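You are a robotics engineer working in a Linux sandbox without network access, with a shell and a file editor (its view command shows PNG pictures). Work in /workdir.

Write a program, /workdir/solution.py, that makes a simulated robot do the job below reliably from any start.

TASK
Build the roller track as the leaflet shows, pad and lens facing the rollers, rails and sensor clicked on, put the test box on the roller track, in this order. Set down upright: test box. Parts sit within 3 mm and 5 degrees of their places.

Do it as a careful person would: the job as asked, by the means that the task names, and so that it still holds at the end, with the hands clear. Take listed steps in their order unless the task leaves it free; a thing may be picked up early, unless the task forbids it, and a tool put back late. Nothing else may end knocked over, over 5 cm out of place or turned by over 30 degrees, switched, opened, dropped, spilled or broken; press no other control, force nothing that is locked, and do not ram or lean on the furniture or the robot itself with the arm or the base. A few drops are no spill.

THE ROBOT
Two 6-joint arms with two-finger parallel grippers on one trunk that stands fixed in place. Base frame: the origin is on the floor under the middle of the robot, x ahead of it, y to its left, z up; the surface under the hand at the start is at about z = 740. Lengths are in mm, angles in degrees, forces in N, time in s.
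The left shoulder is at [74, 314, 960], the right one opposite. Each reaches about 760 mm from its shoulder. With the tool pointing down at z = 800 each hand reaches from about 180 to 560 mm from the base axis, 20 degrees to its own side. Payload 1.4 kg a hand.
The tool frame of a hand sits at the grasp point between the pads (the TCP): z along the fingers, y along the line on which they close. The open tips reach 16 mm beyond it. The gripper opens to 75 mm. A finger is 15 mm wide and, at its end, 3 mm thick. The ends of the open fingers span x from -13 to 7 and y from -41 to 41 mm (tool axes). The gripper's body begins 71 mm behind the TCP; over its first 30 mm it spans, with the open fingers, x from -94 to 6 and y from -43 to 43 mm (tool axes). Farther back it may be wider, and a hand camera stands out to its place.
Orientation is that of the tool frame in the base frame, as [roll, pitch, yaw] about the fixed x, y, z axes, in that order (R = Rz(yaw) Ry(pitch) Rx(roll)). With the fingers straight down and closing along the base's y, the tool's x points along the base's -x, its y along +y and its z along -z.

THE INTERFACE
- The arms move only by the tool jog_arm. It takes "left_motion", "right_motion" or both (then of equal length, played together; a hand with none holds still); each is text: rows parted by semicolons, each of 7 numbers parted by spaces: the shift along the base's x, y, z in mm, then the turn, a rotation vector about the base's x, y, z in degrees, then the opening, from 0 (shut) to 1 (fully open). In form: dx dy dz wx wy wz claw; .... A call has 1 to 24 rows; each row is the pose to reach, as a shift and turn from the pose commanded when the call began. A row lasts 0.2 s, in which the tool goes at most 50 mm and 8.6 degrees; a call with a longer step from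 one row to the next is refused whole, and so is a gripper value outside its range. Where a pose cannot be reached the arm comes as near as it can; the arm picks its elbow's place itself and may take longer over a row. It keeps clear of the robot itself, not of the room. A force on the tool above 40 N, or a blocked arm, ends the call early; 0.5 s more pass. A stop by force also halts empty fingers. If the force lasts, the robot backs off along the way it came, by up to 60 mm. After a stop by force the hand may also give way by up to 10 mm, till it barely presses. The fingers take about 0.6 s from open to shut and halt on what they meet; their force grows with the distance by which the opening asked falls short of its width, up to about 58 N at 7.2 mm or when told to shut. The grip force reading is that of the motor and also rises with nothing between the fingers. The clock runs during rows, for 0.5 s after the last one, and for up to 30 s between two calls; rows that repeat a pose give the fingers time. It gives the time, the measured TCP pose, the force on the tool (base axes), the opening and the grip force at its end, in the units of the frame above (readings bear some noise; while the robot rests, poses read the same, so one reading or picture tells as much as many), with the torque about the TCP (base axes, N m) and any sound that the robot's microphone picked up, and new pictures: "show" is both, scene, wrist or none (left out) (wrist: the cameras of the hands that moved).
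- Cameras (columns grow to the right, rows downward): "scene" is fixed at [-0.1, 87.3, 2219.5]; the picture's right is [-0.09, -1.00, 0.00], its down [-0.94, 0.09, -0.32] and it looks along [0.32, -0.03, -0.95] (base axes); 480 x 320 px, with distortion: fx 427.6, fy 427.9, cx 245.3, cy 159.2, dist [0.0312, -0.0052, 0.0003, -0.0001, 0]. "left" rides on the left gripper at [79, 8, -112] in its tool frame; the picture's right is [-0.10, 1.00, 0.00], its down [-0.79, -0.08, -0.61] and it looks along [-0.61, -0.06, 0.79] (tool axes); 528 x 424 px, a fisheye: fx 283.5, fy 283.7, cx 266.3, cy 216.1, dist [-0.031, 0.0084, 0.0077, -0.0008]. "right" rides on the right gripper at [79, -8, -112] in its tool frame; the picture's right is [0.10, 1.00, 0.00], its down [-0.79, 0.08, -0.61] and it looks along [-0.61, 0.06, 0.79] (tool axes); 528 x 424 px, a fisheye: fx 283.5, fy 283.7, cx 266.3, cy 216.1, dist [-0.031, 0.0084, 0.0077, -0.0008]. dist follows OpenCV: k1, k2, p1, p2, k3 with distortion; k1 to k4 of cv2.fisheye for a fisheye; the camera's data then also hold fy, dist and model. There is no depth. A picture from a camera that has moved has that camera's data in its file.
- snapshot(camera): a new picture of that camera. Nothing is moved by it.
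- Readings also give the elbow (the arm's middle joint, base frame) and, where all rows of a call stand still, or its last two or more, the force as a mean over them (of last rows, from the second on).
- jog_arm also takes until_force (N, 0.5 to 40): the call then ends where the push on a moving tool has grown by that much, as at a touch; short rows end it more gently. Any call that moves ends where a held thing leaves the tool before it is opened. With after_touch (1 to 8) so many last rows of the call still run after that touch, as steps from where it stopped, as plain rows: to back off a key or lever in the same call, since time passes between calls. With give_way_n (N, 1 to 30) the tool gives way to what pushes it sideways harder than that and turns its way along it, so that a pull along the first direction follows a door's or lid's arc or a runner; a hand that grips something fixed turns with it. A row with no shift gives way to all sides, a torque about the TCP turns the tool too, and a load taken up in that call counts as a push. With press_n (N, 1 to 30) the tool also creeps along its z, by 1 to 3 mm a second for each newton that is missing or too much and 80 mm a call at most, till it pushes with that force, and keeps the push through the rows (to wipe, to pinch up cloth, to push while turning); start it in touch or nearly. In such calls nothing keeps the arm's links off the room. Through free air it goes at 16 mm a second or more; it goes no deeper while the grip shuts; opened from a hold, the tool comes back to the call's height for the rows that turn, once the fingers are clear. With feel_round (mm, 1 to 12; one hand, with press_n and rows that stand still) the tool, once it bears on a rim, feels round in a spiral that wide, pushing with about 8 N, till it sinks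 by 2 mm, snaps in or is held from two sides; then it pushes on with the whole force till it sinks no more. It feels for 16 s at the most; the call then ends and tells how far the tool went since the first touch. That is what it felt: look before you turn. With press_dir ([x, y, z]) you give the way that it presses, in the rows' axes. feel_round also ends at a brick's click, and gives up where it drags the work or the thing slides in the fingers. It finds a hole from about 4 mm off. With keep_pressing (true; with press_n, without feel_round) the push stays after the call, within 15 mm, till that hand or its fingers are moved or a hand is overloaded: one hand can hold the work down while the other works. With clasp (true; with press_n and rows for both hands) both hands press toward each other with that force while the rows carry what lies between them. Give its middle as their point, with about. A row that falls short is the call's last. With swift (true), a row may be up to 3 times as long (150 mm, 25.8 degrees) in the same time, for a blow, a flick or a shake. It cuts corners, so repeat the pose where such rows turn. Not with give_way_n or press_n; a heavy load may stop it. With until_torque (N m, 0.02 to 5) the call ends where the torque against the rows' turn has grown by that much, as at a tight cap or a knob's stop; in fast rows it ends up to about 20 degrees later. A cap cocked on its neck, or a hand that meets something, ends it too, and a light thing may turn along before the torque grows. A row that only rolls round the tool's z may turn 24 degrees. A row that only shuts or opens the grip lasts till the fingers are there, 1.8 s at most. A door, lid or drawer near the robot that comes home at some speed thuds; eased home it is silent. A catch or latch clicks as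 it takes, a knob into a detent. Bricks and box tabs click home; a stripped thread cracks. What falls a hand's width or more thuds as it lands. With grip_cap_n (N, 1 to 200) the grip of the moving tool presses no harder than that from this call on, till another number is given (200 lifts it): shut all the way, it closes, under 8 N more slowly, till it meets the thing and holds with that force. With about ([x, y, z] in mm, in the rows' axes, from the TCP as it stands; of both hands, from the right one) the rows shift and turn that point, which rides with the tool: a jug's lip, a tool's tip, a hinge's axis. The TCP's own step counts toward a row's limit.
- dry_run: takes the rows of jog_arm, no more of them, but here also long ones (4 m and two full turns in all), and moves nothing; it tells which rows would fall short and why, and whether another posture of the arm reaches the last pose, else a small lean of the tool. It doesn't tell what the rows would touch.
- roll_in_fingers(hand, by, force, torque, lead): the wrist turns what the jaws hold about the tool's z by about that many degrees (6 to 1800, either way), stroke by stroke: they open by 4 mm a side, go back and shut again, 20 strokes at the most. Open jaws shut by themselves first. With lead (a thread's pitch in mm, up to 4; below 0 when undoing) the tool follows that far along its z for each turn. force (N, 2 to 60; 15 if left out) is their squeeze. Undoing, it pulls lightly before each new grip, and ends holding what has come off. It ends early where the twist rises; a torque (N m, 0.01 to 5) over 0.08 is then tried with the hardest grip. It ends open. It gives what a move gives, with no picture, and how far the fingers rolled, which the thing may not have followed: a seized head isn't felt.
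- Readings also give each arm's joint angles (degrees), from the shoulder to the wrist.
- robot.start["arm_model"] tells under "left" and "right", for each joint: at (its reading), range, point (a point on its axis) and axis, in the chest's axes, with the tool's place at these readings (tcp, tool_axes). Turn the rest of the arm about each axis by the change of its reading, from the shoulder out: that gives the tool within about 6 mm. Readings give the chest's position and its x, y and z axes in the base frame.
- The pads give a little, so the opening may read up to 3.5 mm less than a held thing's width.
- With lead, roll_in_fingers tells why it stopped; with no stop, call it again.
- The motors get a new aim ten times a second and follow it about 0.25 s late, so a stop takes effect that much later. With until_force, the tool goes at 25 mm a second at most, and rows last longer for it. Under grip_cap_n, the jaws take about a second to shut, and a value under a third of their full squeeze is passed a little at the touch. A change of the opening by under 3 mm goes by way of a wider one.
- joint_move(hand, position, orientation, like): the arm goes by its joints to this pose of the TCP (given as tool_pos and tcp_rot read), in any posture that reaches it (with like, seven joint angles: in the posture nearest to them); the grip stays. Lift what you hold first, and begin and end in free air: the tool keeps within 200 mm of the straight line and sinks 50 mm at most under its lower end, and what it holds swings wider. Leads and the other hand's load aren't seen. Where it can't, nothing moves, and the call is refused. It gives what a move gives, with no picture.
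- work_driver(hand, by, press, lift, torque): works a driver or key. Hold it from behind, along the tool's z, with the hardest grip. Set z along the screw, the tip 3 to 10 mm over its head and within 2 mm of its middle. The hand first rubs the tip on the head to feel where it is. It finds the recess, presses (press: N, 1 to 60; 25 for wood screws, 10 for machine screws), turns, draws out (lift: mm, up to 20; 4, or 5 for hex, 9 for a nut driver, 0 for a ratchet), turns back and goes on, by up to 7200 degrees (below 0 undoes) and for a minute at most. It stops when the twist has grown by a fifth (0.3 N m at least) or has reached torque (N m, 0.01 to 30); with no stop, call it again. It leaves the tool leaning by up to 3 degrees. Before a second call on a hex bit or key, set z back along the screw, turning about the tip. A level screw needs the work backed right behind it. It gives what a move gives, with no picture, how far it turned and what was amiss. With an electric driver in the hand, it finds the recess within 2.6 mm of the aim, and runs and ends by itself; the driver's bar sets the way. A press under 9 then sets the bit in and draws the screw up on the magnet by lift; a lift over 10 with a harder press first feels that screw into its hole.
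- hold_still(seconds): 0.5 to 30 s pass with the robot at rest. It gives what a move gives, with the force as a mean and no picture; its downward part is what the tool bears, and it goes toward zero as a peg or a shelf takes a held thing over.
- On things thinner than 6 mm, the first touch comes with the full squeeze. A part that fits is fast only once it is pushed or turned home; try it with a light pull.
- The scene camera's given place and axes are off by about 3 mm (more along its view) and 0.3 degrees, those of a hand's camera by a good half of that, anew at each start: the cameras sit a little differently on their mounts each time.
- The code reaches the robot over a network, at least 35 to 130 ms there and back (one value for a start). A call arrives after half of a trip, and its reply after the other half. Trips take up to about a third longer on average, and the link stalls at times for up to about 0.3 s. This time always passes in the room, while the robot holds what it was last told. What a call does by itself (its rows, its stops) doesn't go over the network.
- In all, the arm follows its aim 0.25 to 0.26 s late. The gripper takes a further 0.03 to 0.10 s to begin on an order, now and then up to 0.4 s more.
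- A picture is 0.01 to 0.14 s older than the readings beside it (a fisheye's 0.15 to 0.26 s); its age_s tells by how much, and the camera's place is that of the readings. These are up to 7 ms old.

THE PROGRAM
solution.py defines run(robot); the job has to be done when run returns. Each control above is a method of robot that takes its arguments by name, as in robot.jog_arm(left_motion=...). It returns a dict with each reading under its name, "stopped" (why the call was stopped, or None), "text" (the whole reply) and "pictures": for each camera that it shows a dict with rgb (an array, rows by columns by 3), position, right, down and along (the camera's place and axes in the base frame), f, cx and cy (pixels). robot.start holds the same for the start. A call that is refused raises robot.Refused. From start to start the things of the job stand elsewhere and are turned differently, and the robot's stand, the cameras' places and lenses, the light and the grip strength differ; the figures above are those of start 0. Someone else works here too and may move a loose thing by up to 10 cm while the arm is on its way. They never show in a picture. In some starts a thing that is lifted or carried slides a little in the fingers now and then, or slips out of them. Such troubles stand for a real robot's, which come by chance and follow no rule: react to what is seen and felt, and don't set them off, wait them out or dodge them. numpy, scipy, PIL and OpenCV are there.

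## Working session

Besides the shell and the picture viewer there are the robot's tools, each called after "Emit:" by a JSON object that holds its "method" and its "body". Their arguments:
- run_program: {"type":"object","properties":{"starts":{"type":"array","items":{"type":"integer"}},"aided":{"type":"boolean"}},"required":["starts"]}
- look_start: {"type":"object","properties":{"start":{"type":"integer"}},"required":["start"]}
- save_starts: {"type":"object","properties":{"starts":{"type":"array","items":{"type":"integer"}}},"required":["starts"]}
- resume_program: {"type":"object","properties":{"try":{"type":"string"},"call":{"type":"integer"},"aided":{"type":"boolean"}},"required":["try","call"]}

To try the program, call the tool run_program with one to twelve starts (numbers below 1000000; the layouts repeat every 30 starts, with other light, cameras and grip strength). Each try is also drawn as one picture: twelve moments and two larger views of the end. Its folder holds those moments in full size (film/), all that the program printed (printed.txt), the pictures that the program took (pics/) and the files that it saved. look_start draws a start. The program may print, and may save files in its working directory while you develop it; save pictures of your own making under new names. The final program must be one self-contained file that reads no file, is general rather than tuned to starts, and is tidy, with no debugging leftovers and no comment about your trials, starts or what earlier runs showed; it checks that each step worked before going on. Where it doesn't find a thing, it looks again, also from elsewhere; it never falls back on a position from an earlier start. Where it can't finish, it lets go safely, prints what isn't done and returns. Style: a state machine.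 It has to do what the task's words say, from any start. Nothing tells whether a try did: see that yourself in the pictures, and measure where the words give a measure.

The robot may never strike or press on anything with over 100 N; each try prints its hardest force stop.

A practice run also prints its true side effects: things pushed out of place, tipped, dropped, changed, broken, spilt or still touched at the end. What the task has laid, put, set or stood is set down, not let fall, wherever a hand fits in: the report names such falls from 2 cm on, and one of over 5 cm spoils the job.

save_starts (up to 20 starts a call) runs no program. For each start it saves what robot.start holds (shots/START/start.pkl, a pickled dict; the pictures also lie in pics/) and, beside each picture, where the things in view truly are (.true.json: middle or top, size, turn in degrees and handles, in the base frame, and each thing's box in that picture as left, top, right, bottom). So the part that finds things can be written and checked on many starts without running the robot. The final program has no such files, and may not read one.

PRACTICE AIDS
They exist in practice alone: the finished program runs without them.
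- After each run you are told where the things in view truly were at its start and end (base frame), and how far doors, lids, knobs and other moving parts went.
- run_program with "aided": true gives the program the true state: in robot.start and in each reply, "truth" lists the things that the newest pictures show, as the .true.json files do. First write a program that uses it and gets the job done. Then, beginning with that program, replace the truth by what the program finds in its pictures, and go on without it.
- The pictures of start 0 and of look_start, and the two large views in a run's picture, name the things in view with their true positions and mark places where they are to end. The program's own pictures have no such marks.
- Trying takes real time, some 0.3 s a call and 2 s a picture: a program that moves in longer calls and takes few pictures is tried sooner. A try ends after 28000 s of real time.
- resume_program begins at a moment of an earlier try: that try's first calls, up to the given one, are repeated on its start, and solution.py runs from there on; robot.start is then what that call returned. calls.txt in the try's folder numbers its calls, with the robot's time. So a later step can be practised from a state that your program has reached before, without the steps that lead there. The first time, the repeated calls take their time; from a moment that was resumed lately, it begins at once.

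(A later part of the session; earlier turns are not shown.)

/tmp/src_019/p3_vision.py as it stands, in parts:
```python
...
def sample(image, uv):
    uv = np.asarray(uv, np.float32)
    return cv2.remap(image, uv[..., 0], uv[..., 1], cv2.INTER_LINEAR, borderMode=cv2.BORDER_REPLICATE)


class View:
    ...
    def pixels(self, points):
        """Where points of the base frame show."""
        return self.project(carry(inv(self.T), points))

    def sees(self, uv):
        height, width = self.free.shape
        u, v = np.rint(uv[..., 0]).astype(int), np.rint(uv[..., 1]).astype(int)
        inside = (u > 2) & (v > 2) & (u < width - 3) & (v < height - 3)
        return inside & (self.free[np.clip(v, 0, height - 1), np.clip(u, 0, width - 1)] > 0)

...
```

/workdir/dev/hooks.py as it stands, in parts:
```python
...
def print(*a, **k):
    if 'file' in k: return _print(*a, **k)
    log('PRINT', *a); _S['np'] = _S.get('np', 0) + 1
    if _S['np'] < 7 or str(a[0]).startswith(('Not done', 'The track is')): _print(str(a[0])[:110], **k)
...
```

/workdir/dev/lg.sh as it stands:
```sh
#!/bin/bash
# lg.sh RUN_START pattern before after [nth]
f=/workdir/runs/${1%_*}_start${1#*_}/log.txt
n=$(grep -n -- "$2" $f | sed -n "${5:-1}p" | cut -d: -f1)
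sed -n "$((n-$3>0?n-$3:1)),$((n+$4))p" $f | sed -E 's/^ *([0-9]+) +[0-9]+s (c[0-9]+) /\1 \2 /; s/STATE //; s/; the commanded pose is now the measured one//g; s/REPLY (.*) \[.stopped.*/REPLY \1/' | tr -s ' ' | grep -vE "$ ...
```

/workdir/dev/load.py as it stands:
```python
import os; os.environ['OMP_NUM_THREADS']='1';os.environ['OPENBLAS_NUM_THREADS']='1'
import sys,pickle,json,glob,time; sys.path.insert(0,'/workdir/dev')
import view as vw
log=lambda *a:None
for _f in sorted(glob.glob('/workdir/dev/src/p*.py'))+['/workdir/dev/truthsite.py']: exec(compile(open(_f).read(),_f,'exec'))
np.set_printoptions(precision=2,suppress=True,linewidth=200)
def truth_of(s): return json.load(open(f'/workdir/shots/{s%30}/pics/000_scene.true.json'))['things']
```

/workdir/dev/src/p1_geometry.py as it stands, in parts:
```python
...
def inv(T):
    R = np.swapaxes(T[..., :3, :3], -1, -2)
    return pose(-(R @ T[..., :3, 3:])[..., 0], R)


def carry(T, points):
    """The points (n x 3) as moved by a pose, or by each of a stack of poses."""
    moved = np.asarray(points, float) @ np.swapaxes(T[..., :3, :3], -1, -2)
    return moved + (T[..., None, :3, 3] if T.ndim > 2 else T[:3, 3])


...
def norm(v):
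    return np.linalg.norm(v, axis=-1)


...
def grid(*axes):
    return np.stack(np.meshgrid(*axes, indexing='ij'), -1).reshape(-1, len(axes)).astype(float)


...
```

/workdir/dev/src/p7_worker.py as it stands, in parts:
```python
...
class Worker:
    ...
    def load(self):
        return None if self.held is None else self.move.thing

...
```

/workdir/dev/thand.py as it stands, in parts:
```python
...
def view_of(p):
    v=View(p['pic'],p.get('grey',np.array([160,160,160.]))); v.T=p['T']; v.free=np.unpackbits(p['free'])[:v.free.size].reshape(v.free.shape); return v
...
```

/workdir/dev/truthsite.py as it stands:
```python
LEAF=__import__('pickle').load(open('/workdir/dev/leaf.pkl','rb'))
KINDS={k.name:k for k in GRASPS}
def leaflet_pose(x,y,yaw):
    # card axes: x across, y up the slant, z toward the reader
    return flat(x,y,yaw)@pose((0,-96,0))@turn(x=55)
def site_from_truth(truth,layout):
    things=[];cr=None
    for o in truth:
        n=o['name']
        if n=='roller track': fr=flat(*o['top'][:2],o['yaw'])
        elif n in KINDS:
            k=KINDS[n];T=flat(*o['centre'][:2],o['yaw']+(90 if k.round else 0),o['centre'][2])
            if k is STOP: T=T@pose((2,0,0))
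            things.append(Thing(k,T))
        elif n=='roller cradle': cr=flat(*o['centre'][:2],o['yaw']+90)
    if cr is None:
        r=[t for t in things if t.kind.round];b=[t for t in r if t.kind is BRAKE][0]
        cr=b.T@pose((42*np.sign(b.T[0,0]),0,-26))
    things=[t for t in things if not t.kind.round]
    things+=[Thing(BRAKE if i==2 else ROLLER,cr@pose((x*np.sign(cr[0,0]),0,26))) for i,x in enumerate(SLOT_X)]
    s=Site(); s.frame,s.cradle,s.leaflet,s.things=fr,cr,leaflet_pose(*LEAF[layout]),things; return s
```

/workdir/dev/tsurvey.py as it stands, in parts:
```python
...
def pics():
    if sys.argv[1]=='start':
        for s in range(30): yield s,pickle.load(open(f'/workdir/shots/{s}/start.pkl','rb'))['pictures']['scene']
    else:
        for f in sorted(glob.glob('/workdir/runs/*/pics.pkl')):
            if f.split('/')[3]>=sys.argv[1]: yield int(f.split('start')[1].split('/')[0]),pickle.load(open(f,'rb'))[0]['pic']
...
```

```bash
cd /workdir/dev; W=200 ./lg.sh 022_89 'left the tool' 22 50; python3 pp.py 022_30240:7:raw 022_30240:10:raw 022_30240:13:raw 022_30240:5:raw
```

```text
318 c188 p46 release
322 c191 p46 verify
323 c193 p47 fit n4048 0.74 of 2168 [ 0.1 -0.7 -0.8 -0. 0.1 0.1]
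323 c193 p47 fit n178 0.74 of 146 [-0.1 -0.1 -0.1 0.6 0. 0.1]
323 c193 p47 colour blue 1.0 132
323 c193 p47 judge
323 c193 p47 seated [ 0. -0.1 0. 0. 0. 0. ]
323 c193 p47 choose
323 c193 p47 approach guide rail left seat [240.5 108.3 753. ] [465.5 102. 811. ] tool [ 0. 0. -1.] [ 0. 0. -1.] grasp [-30. 0. 8.] [ 0. 0. -1.]
333 c197 p48 fit n4048 0.76 of 1265 [-1.6 -0.4 -1. -0.2 0.1 0.4]
333 c197 p48 colour 0.79 [ 2. -8.] 0
333 c197 p48 fit n696 0.84 of 478 [ 1.3 -1.6 -1.6 -0.3 -0.1 -0.3]
333 c197 p48 fit n696 0.84 of 478 [-0.7 6.4 -1.6 -0.3 -0.1 -0.3]
333 c197 p48 colour blue 1.0 581
333 c197 p48 colour blue 1.0 417
333 c197 p48 grasp
340 c201 p49 fit n4048 0.74 of 951 [ 0.1 -0.4 -1.9 0.2 0.3 -0.1]
340 c201 p49 fit n696 0.86 of 366 [-0.2 0.7 -2.6 -0.3 0.2 -0.1]
340 c201 p49 colour blue 1.0 478
340 c201 p49 hover [-2.5 0.4 -2. -0.5 -0.2 0.1]
342 c202 p49 down [-1. 0.8 -1.3 0.1 -0. -0.1]
345 c204 p49 bring
348 c205 p49 REPLY stopped in row 9 (left hand): the held thing left the tool []
348 c205 p49 PRINT bring: the left arm stopped: stopped in row 9 (left hand): the held thing left the tool
348 c205 p49 recover
350 c207 p49 look_again
356 c210 p50 fit n4048 0.69 of 1323 [ 1.9 1.5 -0.6 -0.4 0.3 0.2]
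356 c210 p50 fit n696 0.10 of 494 [-30.3 3.1 0.5 0. -0. 6. ]
356 c210 p50 fit n696 0.82 of 195 [-18.8 8.4 0.4 0. 0.1 -2.9]
356 c210 p50 colour blue 0.99 29
356 c210 p50 lie [0. 0. 1.] [172.8 114.7 753. ] 0.82 0.00 0.72
356 c210 p50 fit n696 0.10 of 495 [-30.4 3.1 0.5 0. -0. 5.9]
356 c210 p50 fit n696 0.82 of 195 [-18.8 8.3 0.4 0. 0.1 -2.9]
356 c210 p50 colour blue 0.99 29
356 c210 p50 lie [0. 0. 1.] [172.8 114.7 753. ] 0.82 0.00 0.72
356 c210 p50 fit n696 0.10 of 310 [-16.6 18.1 0.6 0.2 0. 8.6]
356 c210 p50 fit n696 0.41 of 284 [-14.6 19.5 1.5 -0.2 0.2 -2.1]
356 c210 p50 fit n696 0.11 of 314 [-16. 18. 0.9 0.1 0. 8.9]
356 c210 p50 fit n696 0.62 of 138 [-15.1 -32.7 3.8 -0.5 -0.2 -3.2]
356 c210 p50 colour blue 0.2 116
356 c210 p50 fit n696 0.11 of 314 [-16.5 18.1 0.7 0.2 0. 8.6]
356 c210 p50 fit n696 0.62 of 140 [-15. -32.8 4. -0.4 -0.1 -3.2]
356 c210 p50 colour blue 0.2 116
356 c210 p50 fit n696 0.10 of 309 [-16.1 18.1 0.8 0.1 0. 8.8]
356 c210 p50 fit n696 0.46 of 252 [-14.6 9.2 5.3 -0.1 0.1 -3.2]
356 c210 p50 colour 0.06 [-70. 45.] 43
356 c210 p50 fit n696 0.82 of 196 [-0.1 0.8 -0.1 0. 0.1 0. ]
356 c210 p50 fit n696 0.08 of 265 [ 7.9 2.1 -0.1 -0.2 0.2 -2.1]
356 c210 p50 colour blue 0.0 0
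371 c213 p51 colour 0.07 [-8. 12.] 0
371 c213 p51 fit n696 0.27 of 467 [ 24.5 -25.5 0.8 -0.1 -0. 0.5]
371 c213 p51 fit n696 0.28 of 451 [ 32.5 -12. 1.1 -0.1 -0. 0.6]
371 c213 p51 survey
376 c215 p52 found guide rail 0.72 [170.5 119.3] 89
376 c215 p52 found guide rail 0.4 [406.5 84.3] 88
376 c215 p52 found end stop 0.53 [ 446.5 -159.7] 175
376 c215 p52 found test box 0.59 [ 305.5 -162.7] 22
376 c215 p52 found photo sensor 0.56 [ 200.5 -157.7] 12
376 c215 p52 choose
376 c215 p52 inspect
383 c218 p53 fit n696 0.86 of 516 [ 0.7 -0.4 -0.3 0.1 1.2 0.1]
383 c218 p53 fit n696 0.86 of 516 [ 0.7 -0.4 -0.3 0.1 1.2 0.1]
383 c218 p53 colour blue 1.0 622
383 c218 p53 lie [0. 0. 1.] [171.1 118.9 753. ] 0.86 0.00 0.85
383 c218 p53 fit n696 0.86 of 516 [ 0.7 -0.4 -0.3 0.1 1.2 0.1]
383 c218 p53 fit n696 0.86 of 516 [ 0.7 -0.4 -0.3 0.1 1.2 0.1]
383 c218 p53 colour blue 1.0 622
383 c218 p53 lie [0. 0. 1.] [171.1 118.9 753. ] 0.86 0.00 0.76
383 c218 p53 fit n696 0.61 of 500 [-5.3 7.3 5. 0.4 0.7 -0.9]
383 c218 p53 fit n696 0.61 of 504 [-7.5 1.4 4.1 0.3 0.7 -0.9]
383 c218 p53 colour blue 0.61 622
383 c218 p53 lie [ 1. -0. 0.] [165.2 126.6 747. ] 0.61 0.00 0.55
383 c218 p53 fit n696 0.52 of 313 [ 5.7 18.7 -3.3 0.3 -0. -0.9]
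```

View /tmp/a.png

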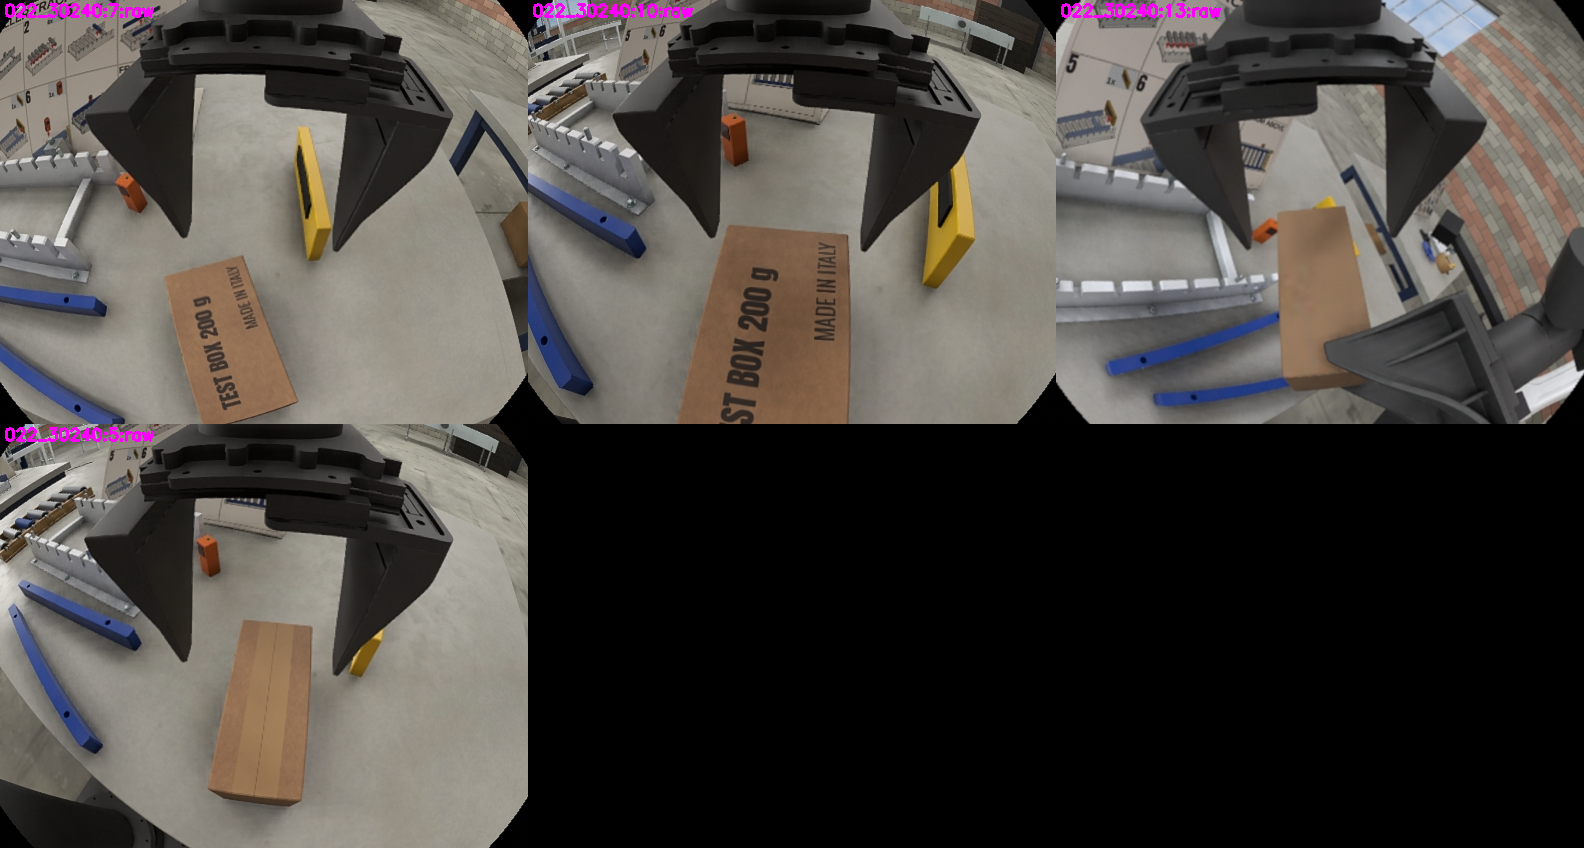

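```bash
cd /workdir/runs; for f in 01[5-9]*/log.txt 02*/log.txt; do awk -v f=$f '/STATE approach/{a=$7" "$8} /PRINT.*(left the tool|the grip is)/{print f, a, $6,$7,$8,$9,$10,$11,$12,$13,$14,$15}' $f; done | cut -c1-150; cd ../dev; X='fit n|colour' W=200 ./lg.sh 022_89 'found guide rail 0.4' 0 60
```

```text
017_start37/log.txt end stop grasp: the grip is 0.2 mm wide, not 18 
019_start70/log.txt guide rail grasp: the grip is 0.2 mm wide, not 14 
019_start70/log.txt guide rail grasp: the grip is 0.0 mm wide, not 14 
019_start70/log.txt end stop grasp: the grip is 0.0 mm wide, not 18 
019_start82/log.txt guide rail grasp: the grip is 0.1 mm wide, not 14 
019_start82/log.txt test box grasp: the right arm stopped: stopped in row 5 (right
022_start89/log.txt guide rail bring: the left arm stopped: stopped in row 9 (left
376 c215 p52 found guide rail 0.4 [406.5 84.3] 88
376 c215 p52 found end stop 0.53 [ 446.5 -159.7] 175
376 c215 p52 found test box 0.59 [ 305.5 -162.7] 22
376 c215 p52 found photo sensor 0.56 [ 200.5 -157.7] 12
376 c215 p52 choose
376 c215 p52 inspect
383 c218 p53 lie [0. 0. 1.] [171.1 118.9 753. ] 0.86 0.00 0.85
383 c218 p53 lie [0. 0. 1.] [171.1 118.9 753. ] 0.86 0.00 0.76
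383 c218 p53 lie [ 1. -0. 0.] [165.2 126.6 747. ] 0.61 0.00 0.55
383 c218 p53 lie [-1. 0. 0.] [165. 115.6 747. ] 0.59 0.00 0.49
383 c218 p53 lie [-1. 0. 0.] [165. 115.6 747. ] 0.59 0.00 0.55
383 c218 p53 lie [ 1. -0. 0.] [165. 115.7 747. ] 0.61 0.00 0.51
383 c218 p53 choose
383 c218 p53 inspect
400 c221 p54 lie [ 1. -0. 0.] [378.6 -0.8 747. ] 0.66 0.00 0.56
400 c221 p54 lie [-1. 0. 0.] [378.6 -0.8 747. ] 0.63 0.00 0.53
400 c221 p54 lie [-1. 0. 0.] [378.6 -0.8 747. ] 0.63 0.00 0.53
400 c221 p54 lie [ 1. -0. 0.] [378.6 -0.8 747. ] 0.66 0.00 0.56
400 c221 p54 choose
400 c221 p54 inspect
```

```bash
cd /workdir/dev; cat > t9.py <<'E'
from thand import *
import glob
tiles=[]
for f in sorted(glob.glob('/workdir/runs/01[89]_*/pics.pkl')):
    P=pickle.load(open(f,'rb')); best={}
    for p in P:
        s=p.get('state')
        if not s or s['frame'] is None or 'T0' not in p: continue
        b=[t for t in s['things'] if t[0]=='test box']
        if not b or s['held'] is not None and s['things'][s['target']][0]=='test box': continue
        T=b[0][1]; v=None
        for side in (1,-1):
            e=carry(inv(T),p['T'][:3,3]); sc=side*e[1]/norm(e)**3*1e5
            if sc>best.get(side,(0.3,))[0]:
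                v=v or view_of(p); g=carry(T,grid([-60,60],[27.5*side],[-30,30]))
                if v.sees(v.pixels(g)).all(): best[side]=(sc,v,T)
    for side,(sc,v,T) in best.items():
        g=grid(np.arange(40,-40,-.5),[27.5*side],-side*np.arange(-70,70,.5))[:,::-1]
        im=sample(v.rgb,v.pixels(carry(T,g)).reshape(160,280,2)).copy(); cv2.putText(im,f[14:25]+str(side),(0,10),0,.4,(255,0,255)); tiles.append(im)
tiles=tiles[:30]; tiles+=[tiles[0]*0]*(-len(tiles)%6)
cv2.imwrite('/tmp/a.png',np.vstack([np.hstack(tiles[i:i+6]) for i in range(0,len(tiles),6)])[...,::-1])
E
python3 t9.py
```

```text
(no output)
```

View /tmp/a.png

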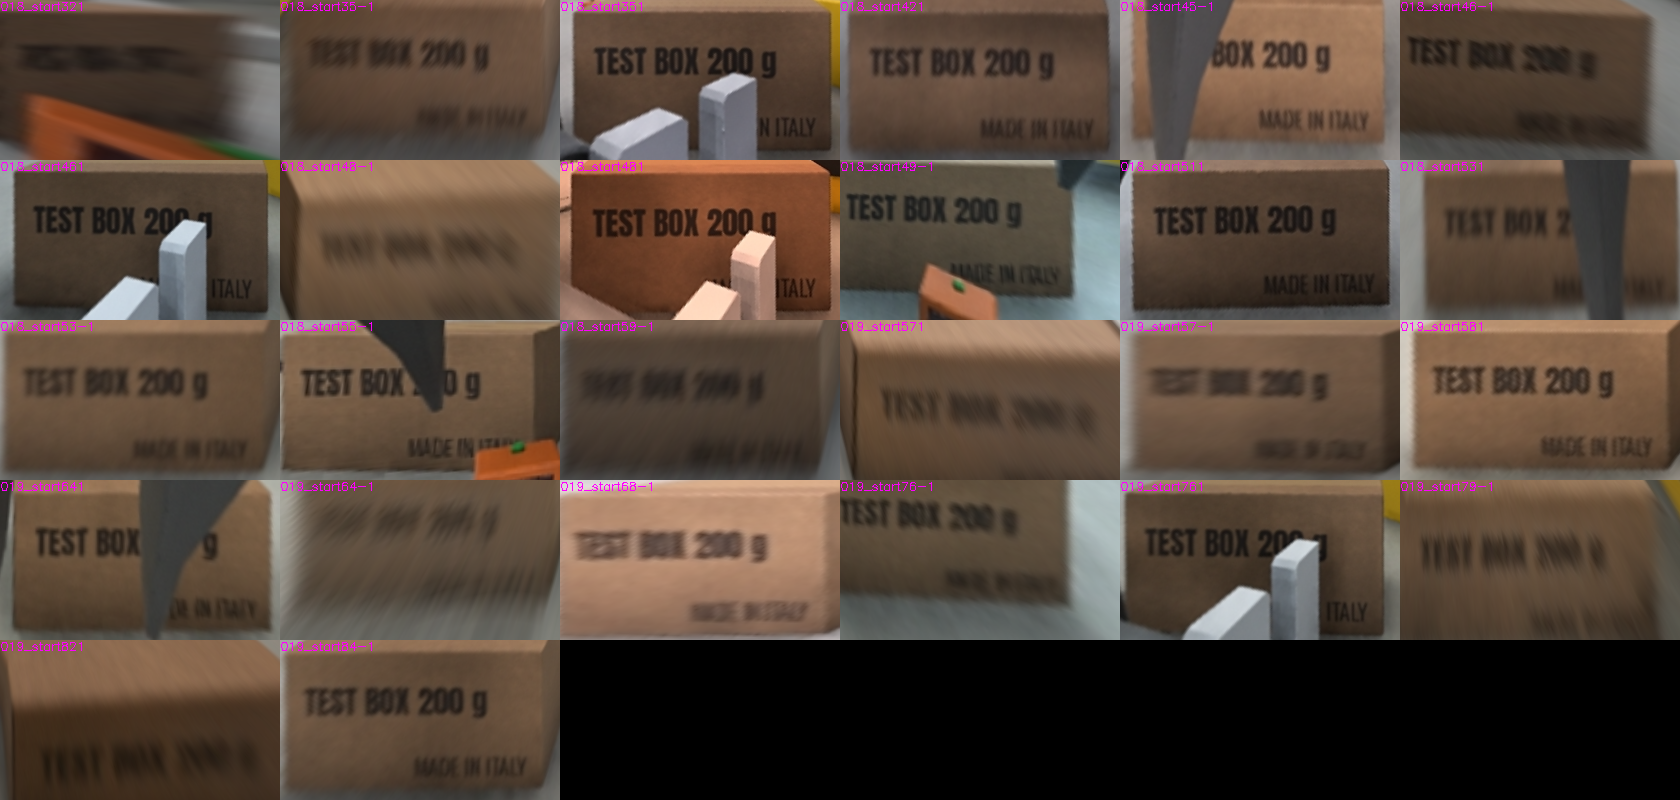

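```bash
cd /workdir/dev; python3 - <<'E'
from load import *
for r,n in (('30044','guide rail'),('30153','guide rail'),('30098','photo sensor'),('30231','photo sensor'),('30139','test box'),('30240','test box')):
    P=pickle.load(open(f'/workdir/runs/022_start{r}/pics.pkl','rb')); last=None
    for i,p in enumerate(P):
        d=[(o['centre'],o['yaw'],o['tilt']) for o in p['truth'] or [] if o['name']==n]
        if d!=last: print(r,i,p['step'],d)
        last=d
print([o for o in P[8]['truth'] if o['name']==n])
P=pickle.load(open(f'/workdir/runs/022_start89/pics.pkl','rb'))
print([o for o in P[54]['truth'] if o['name']=='guide rail'])
E
python3 pp.py 022_89:50:raw 022_89:54:raw 022_30044:7:raw 022_30044:11:raw  022_30153:11:raw 022_30098:7:raw
```

```text
30044 0 survey [([248.0, 99.0, 753.0], -91.0, 0), ([326.0, 53.0, 753.0], -87.0, 0)]
30044 7 look_again [([259.0, 98.0, 747.0], -90.0, 90), ([331.0, 52.0, 753.0], -90.0, 0)]
30044 10 offer [([378.0, -2.0, 942.0], -163.0, 46), ([331.0, 52.0, 753.0], -90.0, 0)]
30044 13 bring [([256.0, -136.0, 801.0], -88.0, 1), ([331.0, 52.0, 753.0], -90.0, 0)]
30044 14 verify [([256.0, -134.0, 753.0], -88.0, 0), ([331.0, 52.0, 753.0], -90.0, 0)]
30153 0 survey [([248.0, -70.0, 753.0], 73.0, 0), ([316.0, 148.0, 753.0], 178.0, 0)]
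30153 7 look_again [([207.0, -49.0, 747.0], 66.0, 90), ([316.0, 148.0, 753.0], 178.0, 0)]
30153 10 offer [([382.0, -3.0, 941.0], -29.0, 46), ([316.0, 148.0, 753.0], 178.0, 0)]
30153 11 approach [([382.0, -4.0, 941.0], -29.0, 46), ([316.0, 148.0, 753.0], 178.0, 0)]
30153 13 bring [([366.0, 408.0, 805.0], -1.0, 2), ([316.0, 148.0, 753.0], 178.0, 0)]
30153 14 verify [([362.0, 407.0, 753.0], -1.0, 0), ([316.0, 148.0, 753.0], 178.0, 0)]
30098 0 survey [([565.0, -260.0, 765.0], -38.0, 0)]
30098 7 look_again [([634.0, -306.0, 751.0], 139.0, 90)]
30098 10 bring [([253.0, -469.0, 797.0], 82.0, 91)]
30098 11 verify [([244.0, -471.0, 751.0], 39.0, 90)]
30098 14 bring [([611.0, 1.0, 804.0], 30.0, 3)]
30098 15 verify [([612.0, 2.0, 765.0], 30.0, 0)]
30231 0 survey [([501.0, 112.0, 765.0], 54.0, 0)]
30231 7 look_again [([501.0, 104.0, 751.0], -123.0, 90)]
30231 10 bring [([308.0, -243.0, 814.0], -89.0, 2)]
30231 11 verify [([308.0, -243.0, 765.0], -90.0, 0)]
30139 0 survey [([354.0, -282.0, 775.0], 20.0, 0)]
30139 7 look_again [([344.0, -252.0, 767.0], 22.0, 90)]
30139 13 offer [([297.0, -20.0, 942.0], -39.0, 48)]
30139 14 approach [([296.0, -20.0, 942.0], -39.0, 48)]
30139 15 grasp [([296.0, -19.0, 941.0], -39.0, 48)]
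30139 16 bring [([304.0, 452.0, 815.0], 90.0, 2)]
30139 17 verify [([303.0, 453.0, 775.0], 91.0, 0)]
30240 0 survey [([373.0, -326.0, 775.0], -161.0, 0)]
30240 7 look_again [([366.0, -299.0, 767.0], -160.0, 90)]
30240 12 offer [([371.0, -7.0, 933.0], -26.0, 132)]
30240 13 approach [([370.0, -7.0, 933.0], -26.0, 132)]
30240 15 bring [([305.0, 256.0, 811.0], -90.0, 179)]
30240 16 verify [([302.0, 259.0, 775.0], -89.0, 180)]
[{'name': 'test box', 'centre': [366.0, -299.0, 767.0], 'size': [130.0, 55.0, 70.0], 'yaw': -160.0, 'tilt': 90, 'foot_top_z': [740.0, 795.0]}]
[{'name': 'guide rail', 'centre': [179.0, 125.0, 753.0], 'size': [286.0, 14.0, 26.0], 'yaw': -91.0, 'tilt': 0, 'foot_top_z': [740.0, 766.0]}, {'name': 'guide rail', 'centre': [398.0, 97.0, 809.0], 'size': [286.0, 14.0, 26.0], 'yaw': -92.0, 'tilt': 0, 'foot_top_z': [796.0, 822.0]}]
```

View /tmp/a.png

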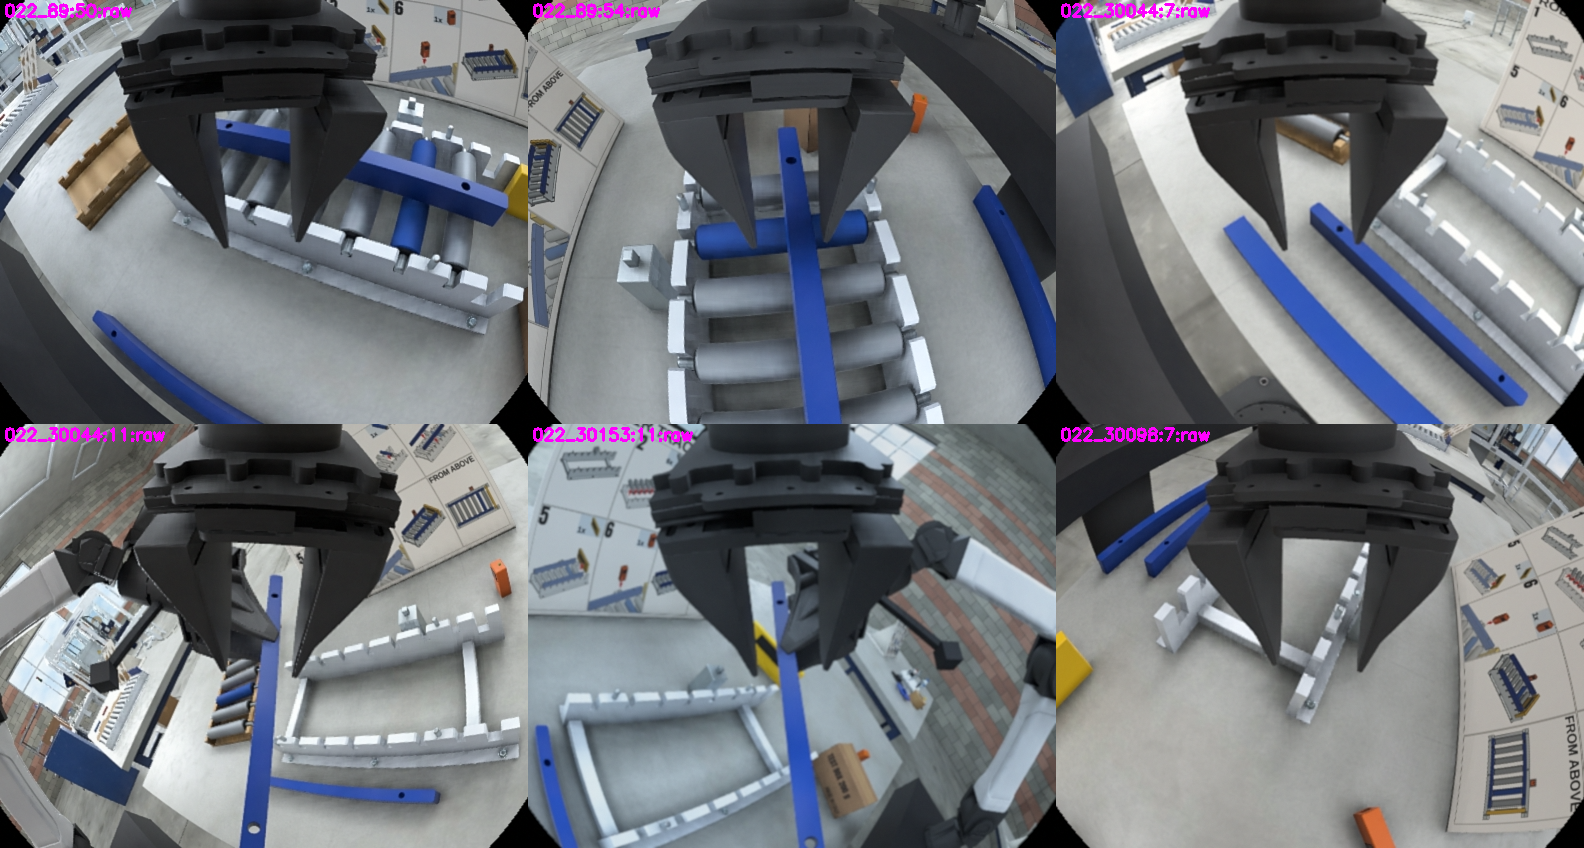

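```bash
cd /workdir/dev; rm -rf /tmp/src_022; cp -r src /tmp/src_022; grep -n -E 'mark|dropped|\.lies|\.falls|lie\b' src/*.py | cut -c1-170; python3 -c "import scipy,numpy,cv2;print(scipy.__version__,numpy.__version__,cv2.__version__)"; cat pp.py
```

```text
src/p2_models.py:73:        """Which of the points lie behind the body."""
src/p2_models.py:174:    mark: tuple = None          # the colour and the points of what tells its front from its back
src/p2_models.py:183:        self.turns = [turn(z=angle) for angle in ([0] if self.mark else [0, 180])]
src/p2_models.py:184:        self.lies = [raised(np.eye(4), self.half[2])] + [
src/p2_models.py:185:            raised(turn(*fall), -carry(turn(*fall), self.shape.points)[:, 2].min()) for fall in self.falls]
src/p2_models.py:211:            mark=('dark', grid([-9.5], span(36, 9), [8, 14, 20])), falls=((0, 90, 0), (0, -83, 0)))
src/p2_models.py:215:              mark=('green', grid(span(0.7, 0.7), 3 + span(0.7, 0.7), [26])),
src/p5_planner.py:18:        self.sure, self.misses = not kind.mark, 0
src/p5_planner.py:405:        lie = pose((0, 0, thing.T[2, 3] - TABLE - SENSOR.half[2]), thing.T[:3, :3])
src/p5_planner.py:407:                                   for T, crowding in spots for move, then in zip(moves_to(T @ lie), moves_to(T))])[0]
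src/p6_survey.py:139:def mark_rating(view, kind, T, others=()):
src/p6_survey.py:140:    """From -0.5 to 0.5: how well the mark that tells a part's front from its back agrees with a pose."""
src/p6_survey.py:141:    (colour, points), M = kind.mark, inv(view.T) @ T
src/p6_survey.py:184:def find_block(view, kind, area, lie=None):
src/p6_survey.py:185:    """The best place for a part by its colour, and the score of that place. It is upright unless a lie is given."""
src/p6_survey.py:186:    lie = kind.lies[0] if lie is None else lie
src/p6_survey.py:187:    half, yaws = np.abs(np.rint(lie[:3, :3])) @ kind.half, range(0, 180, int(min(600 / kind.half.max(), 30)))
src/p6_survey.py:189:    return T @ lie, score
src/p7_worker.py:19:    dropped are the kinds of part that have slipped out, and may no longer be upright.
src/p7_worker.py:26:        self.giver, self.dropped = None, set()
src/p7_worker.py:97:    def find_by_colour(self, view, thing, lie=None):
src/p7_worker.py:98:        return find_block(view.without(known_blocks(self.site, thing)), thing.kind, (thing.T[:2, 3], (120, 120)), lie)
src/p7_worker.py:108:        if kind.mark and wide and upright(thing.T):
src/p7_worker.py:119:        """Of the fits that differ by whole sides of the part, the one that agrees with its mark."""
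src/p7_worker.py:123:        ratings = [fit.share + mark_rating(view, kind, view.T @ fit.M, others)
src/p7_worker.py:129:    def tell_lie(self, view, thing):
src/p7_worker.py:133:        for lie in kind.lies:
src/p7_worker.py:134:            found, _ = self.find_by_colour(view, thing, lie)
src/p7_worker.py:139:                    mark = mark_rating(view, kind, view.T @ fit.M, others) / 3 if kind.mark else 0
src/p7_worker.py:140:                    options.append((fit.share + mark - min(norm(carry(T, foot) - carry(thing.T, foot)).mean(), 40) / 400, T))
src/p7_worker.py:141:                    log('   lie', T[:3, 2], T[:3, 3], '%.2f %.2f %.2f' % (fit.share, mark, options[-1][0]))
src/p7_worker.py:145:        thing.sure = not (kind.mark and upright(thing.T))
src/p7_worker.py:190:            if thing.kind in self.dropped and not thing.sure:
src/p7_worker.py:191:                self.tell_lie(view, thing)
src/p7_worker.py:205:                    thing.T, thing.sure, moved = T, not thing.kind.mark and thing.kind not in self.dropped, True
src/p8_job.py:59:            thing.sure &= thing.seat is not None or thing.kind not in self.dropped
src/p8_job.py:88:            if thing.kind.falls and not upright(thing.T):
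src/p8_job.py:326:        move.thing.T, move.thing.sure, self.held = move.rest, upright(move.thing.T) or not move.thing.kind.falls, None
src/p8_job.py:386:        if self.load() and self.load().kind.falls:
src/p8_job.py:387:            self.dropped.add(self.load().kind)
1.16.1 2.3.5 4.12.0
# pp.py run:pic[:colour] ... raw|overlay|colour map, env S scale, C crop (in rotated picture)
from load import *
s=float(os.environ.get('S',1)); crop=eval(os.environ.get('C','None')); ims=[]; cache={}
for a in sys.argv[1:]:
    r,i,*c=a.split(':'); n,st=r.split('_')
    if r not in cache: cache[r]=pickle.load(open(f'/workdir/runs/{n}_start{st}/pics.pkl','rb'))
    p=cache[r][int(i)]; im=p['pic']['rgb']
    if c and c[0]!='raw':
        v=View(p['pic'],p.get('grey',None if p['cam']=='scene' else np.array([160,160,160.])))
        if 'T' in p: v.T=p['T']; v.free=np.unpackbits(p['free'])[:v.free.size].reshape(v.free.shape)
        im=np.dstack([colours(v)[k]*255 for k in (c*3)[:3]]).astype('u1')
    im=cv2.resize(im,None,fx=s,fy=s,interpolation=cv2.INTER_CUBIC)
    if not c:
      for k,f in enumerate(p['fits'][-int(os.environ.get('N',3)):]):
        for uv,w in zip(f['uv'],f['w']):
            cv2.circle(im,tuple(np.rint(((uv+.5)*s-.5)*16).astype(int).tolist()),10,((0,255,0),(0,255,255),(255,255,0))[k%3] if w>.5 else (255,0,0),-1,cv2.LINE_AA,4)
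    if p['cam']!='scene': im=im[::-1,::-1]
    if crop: im=im[int(crop[1]*s):int(crop[3]*s),int(crop[0]*s):int(crop[2]*s)]
    im=np.ascontiguousarray(im); cv2.putText(im,a,(4,16),0,.55,(255,0,255),2); ims.append(im)
H=max(i.shape[0] for i in ims);W=max(i.shape[1] for i in ims)
ims=[np.pad(i,((0,H-i.shape[0]),(0,W-i.shape[1]),(0,0))) for i in ims]
vw.save('/tmp/a.png',vw.grid(ims,min(len(ims),max(1,1600//W))))
```

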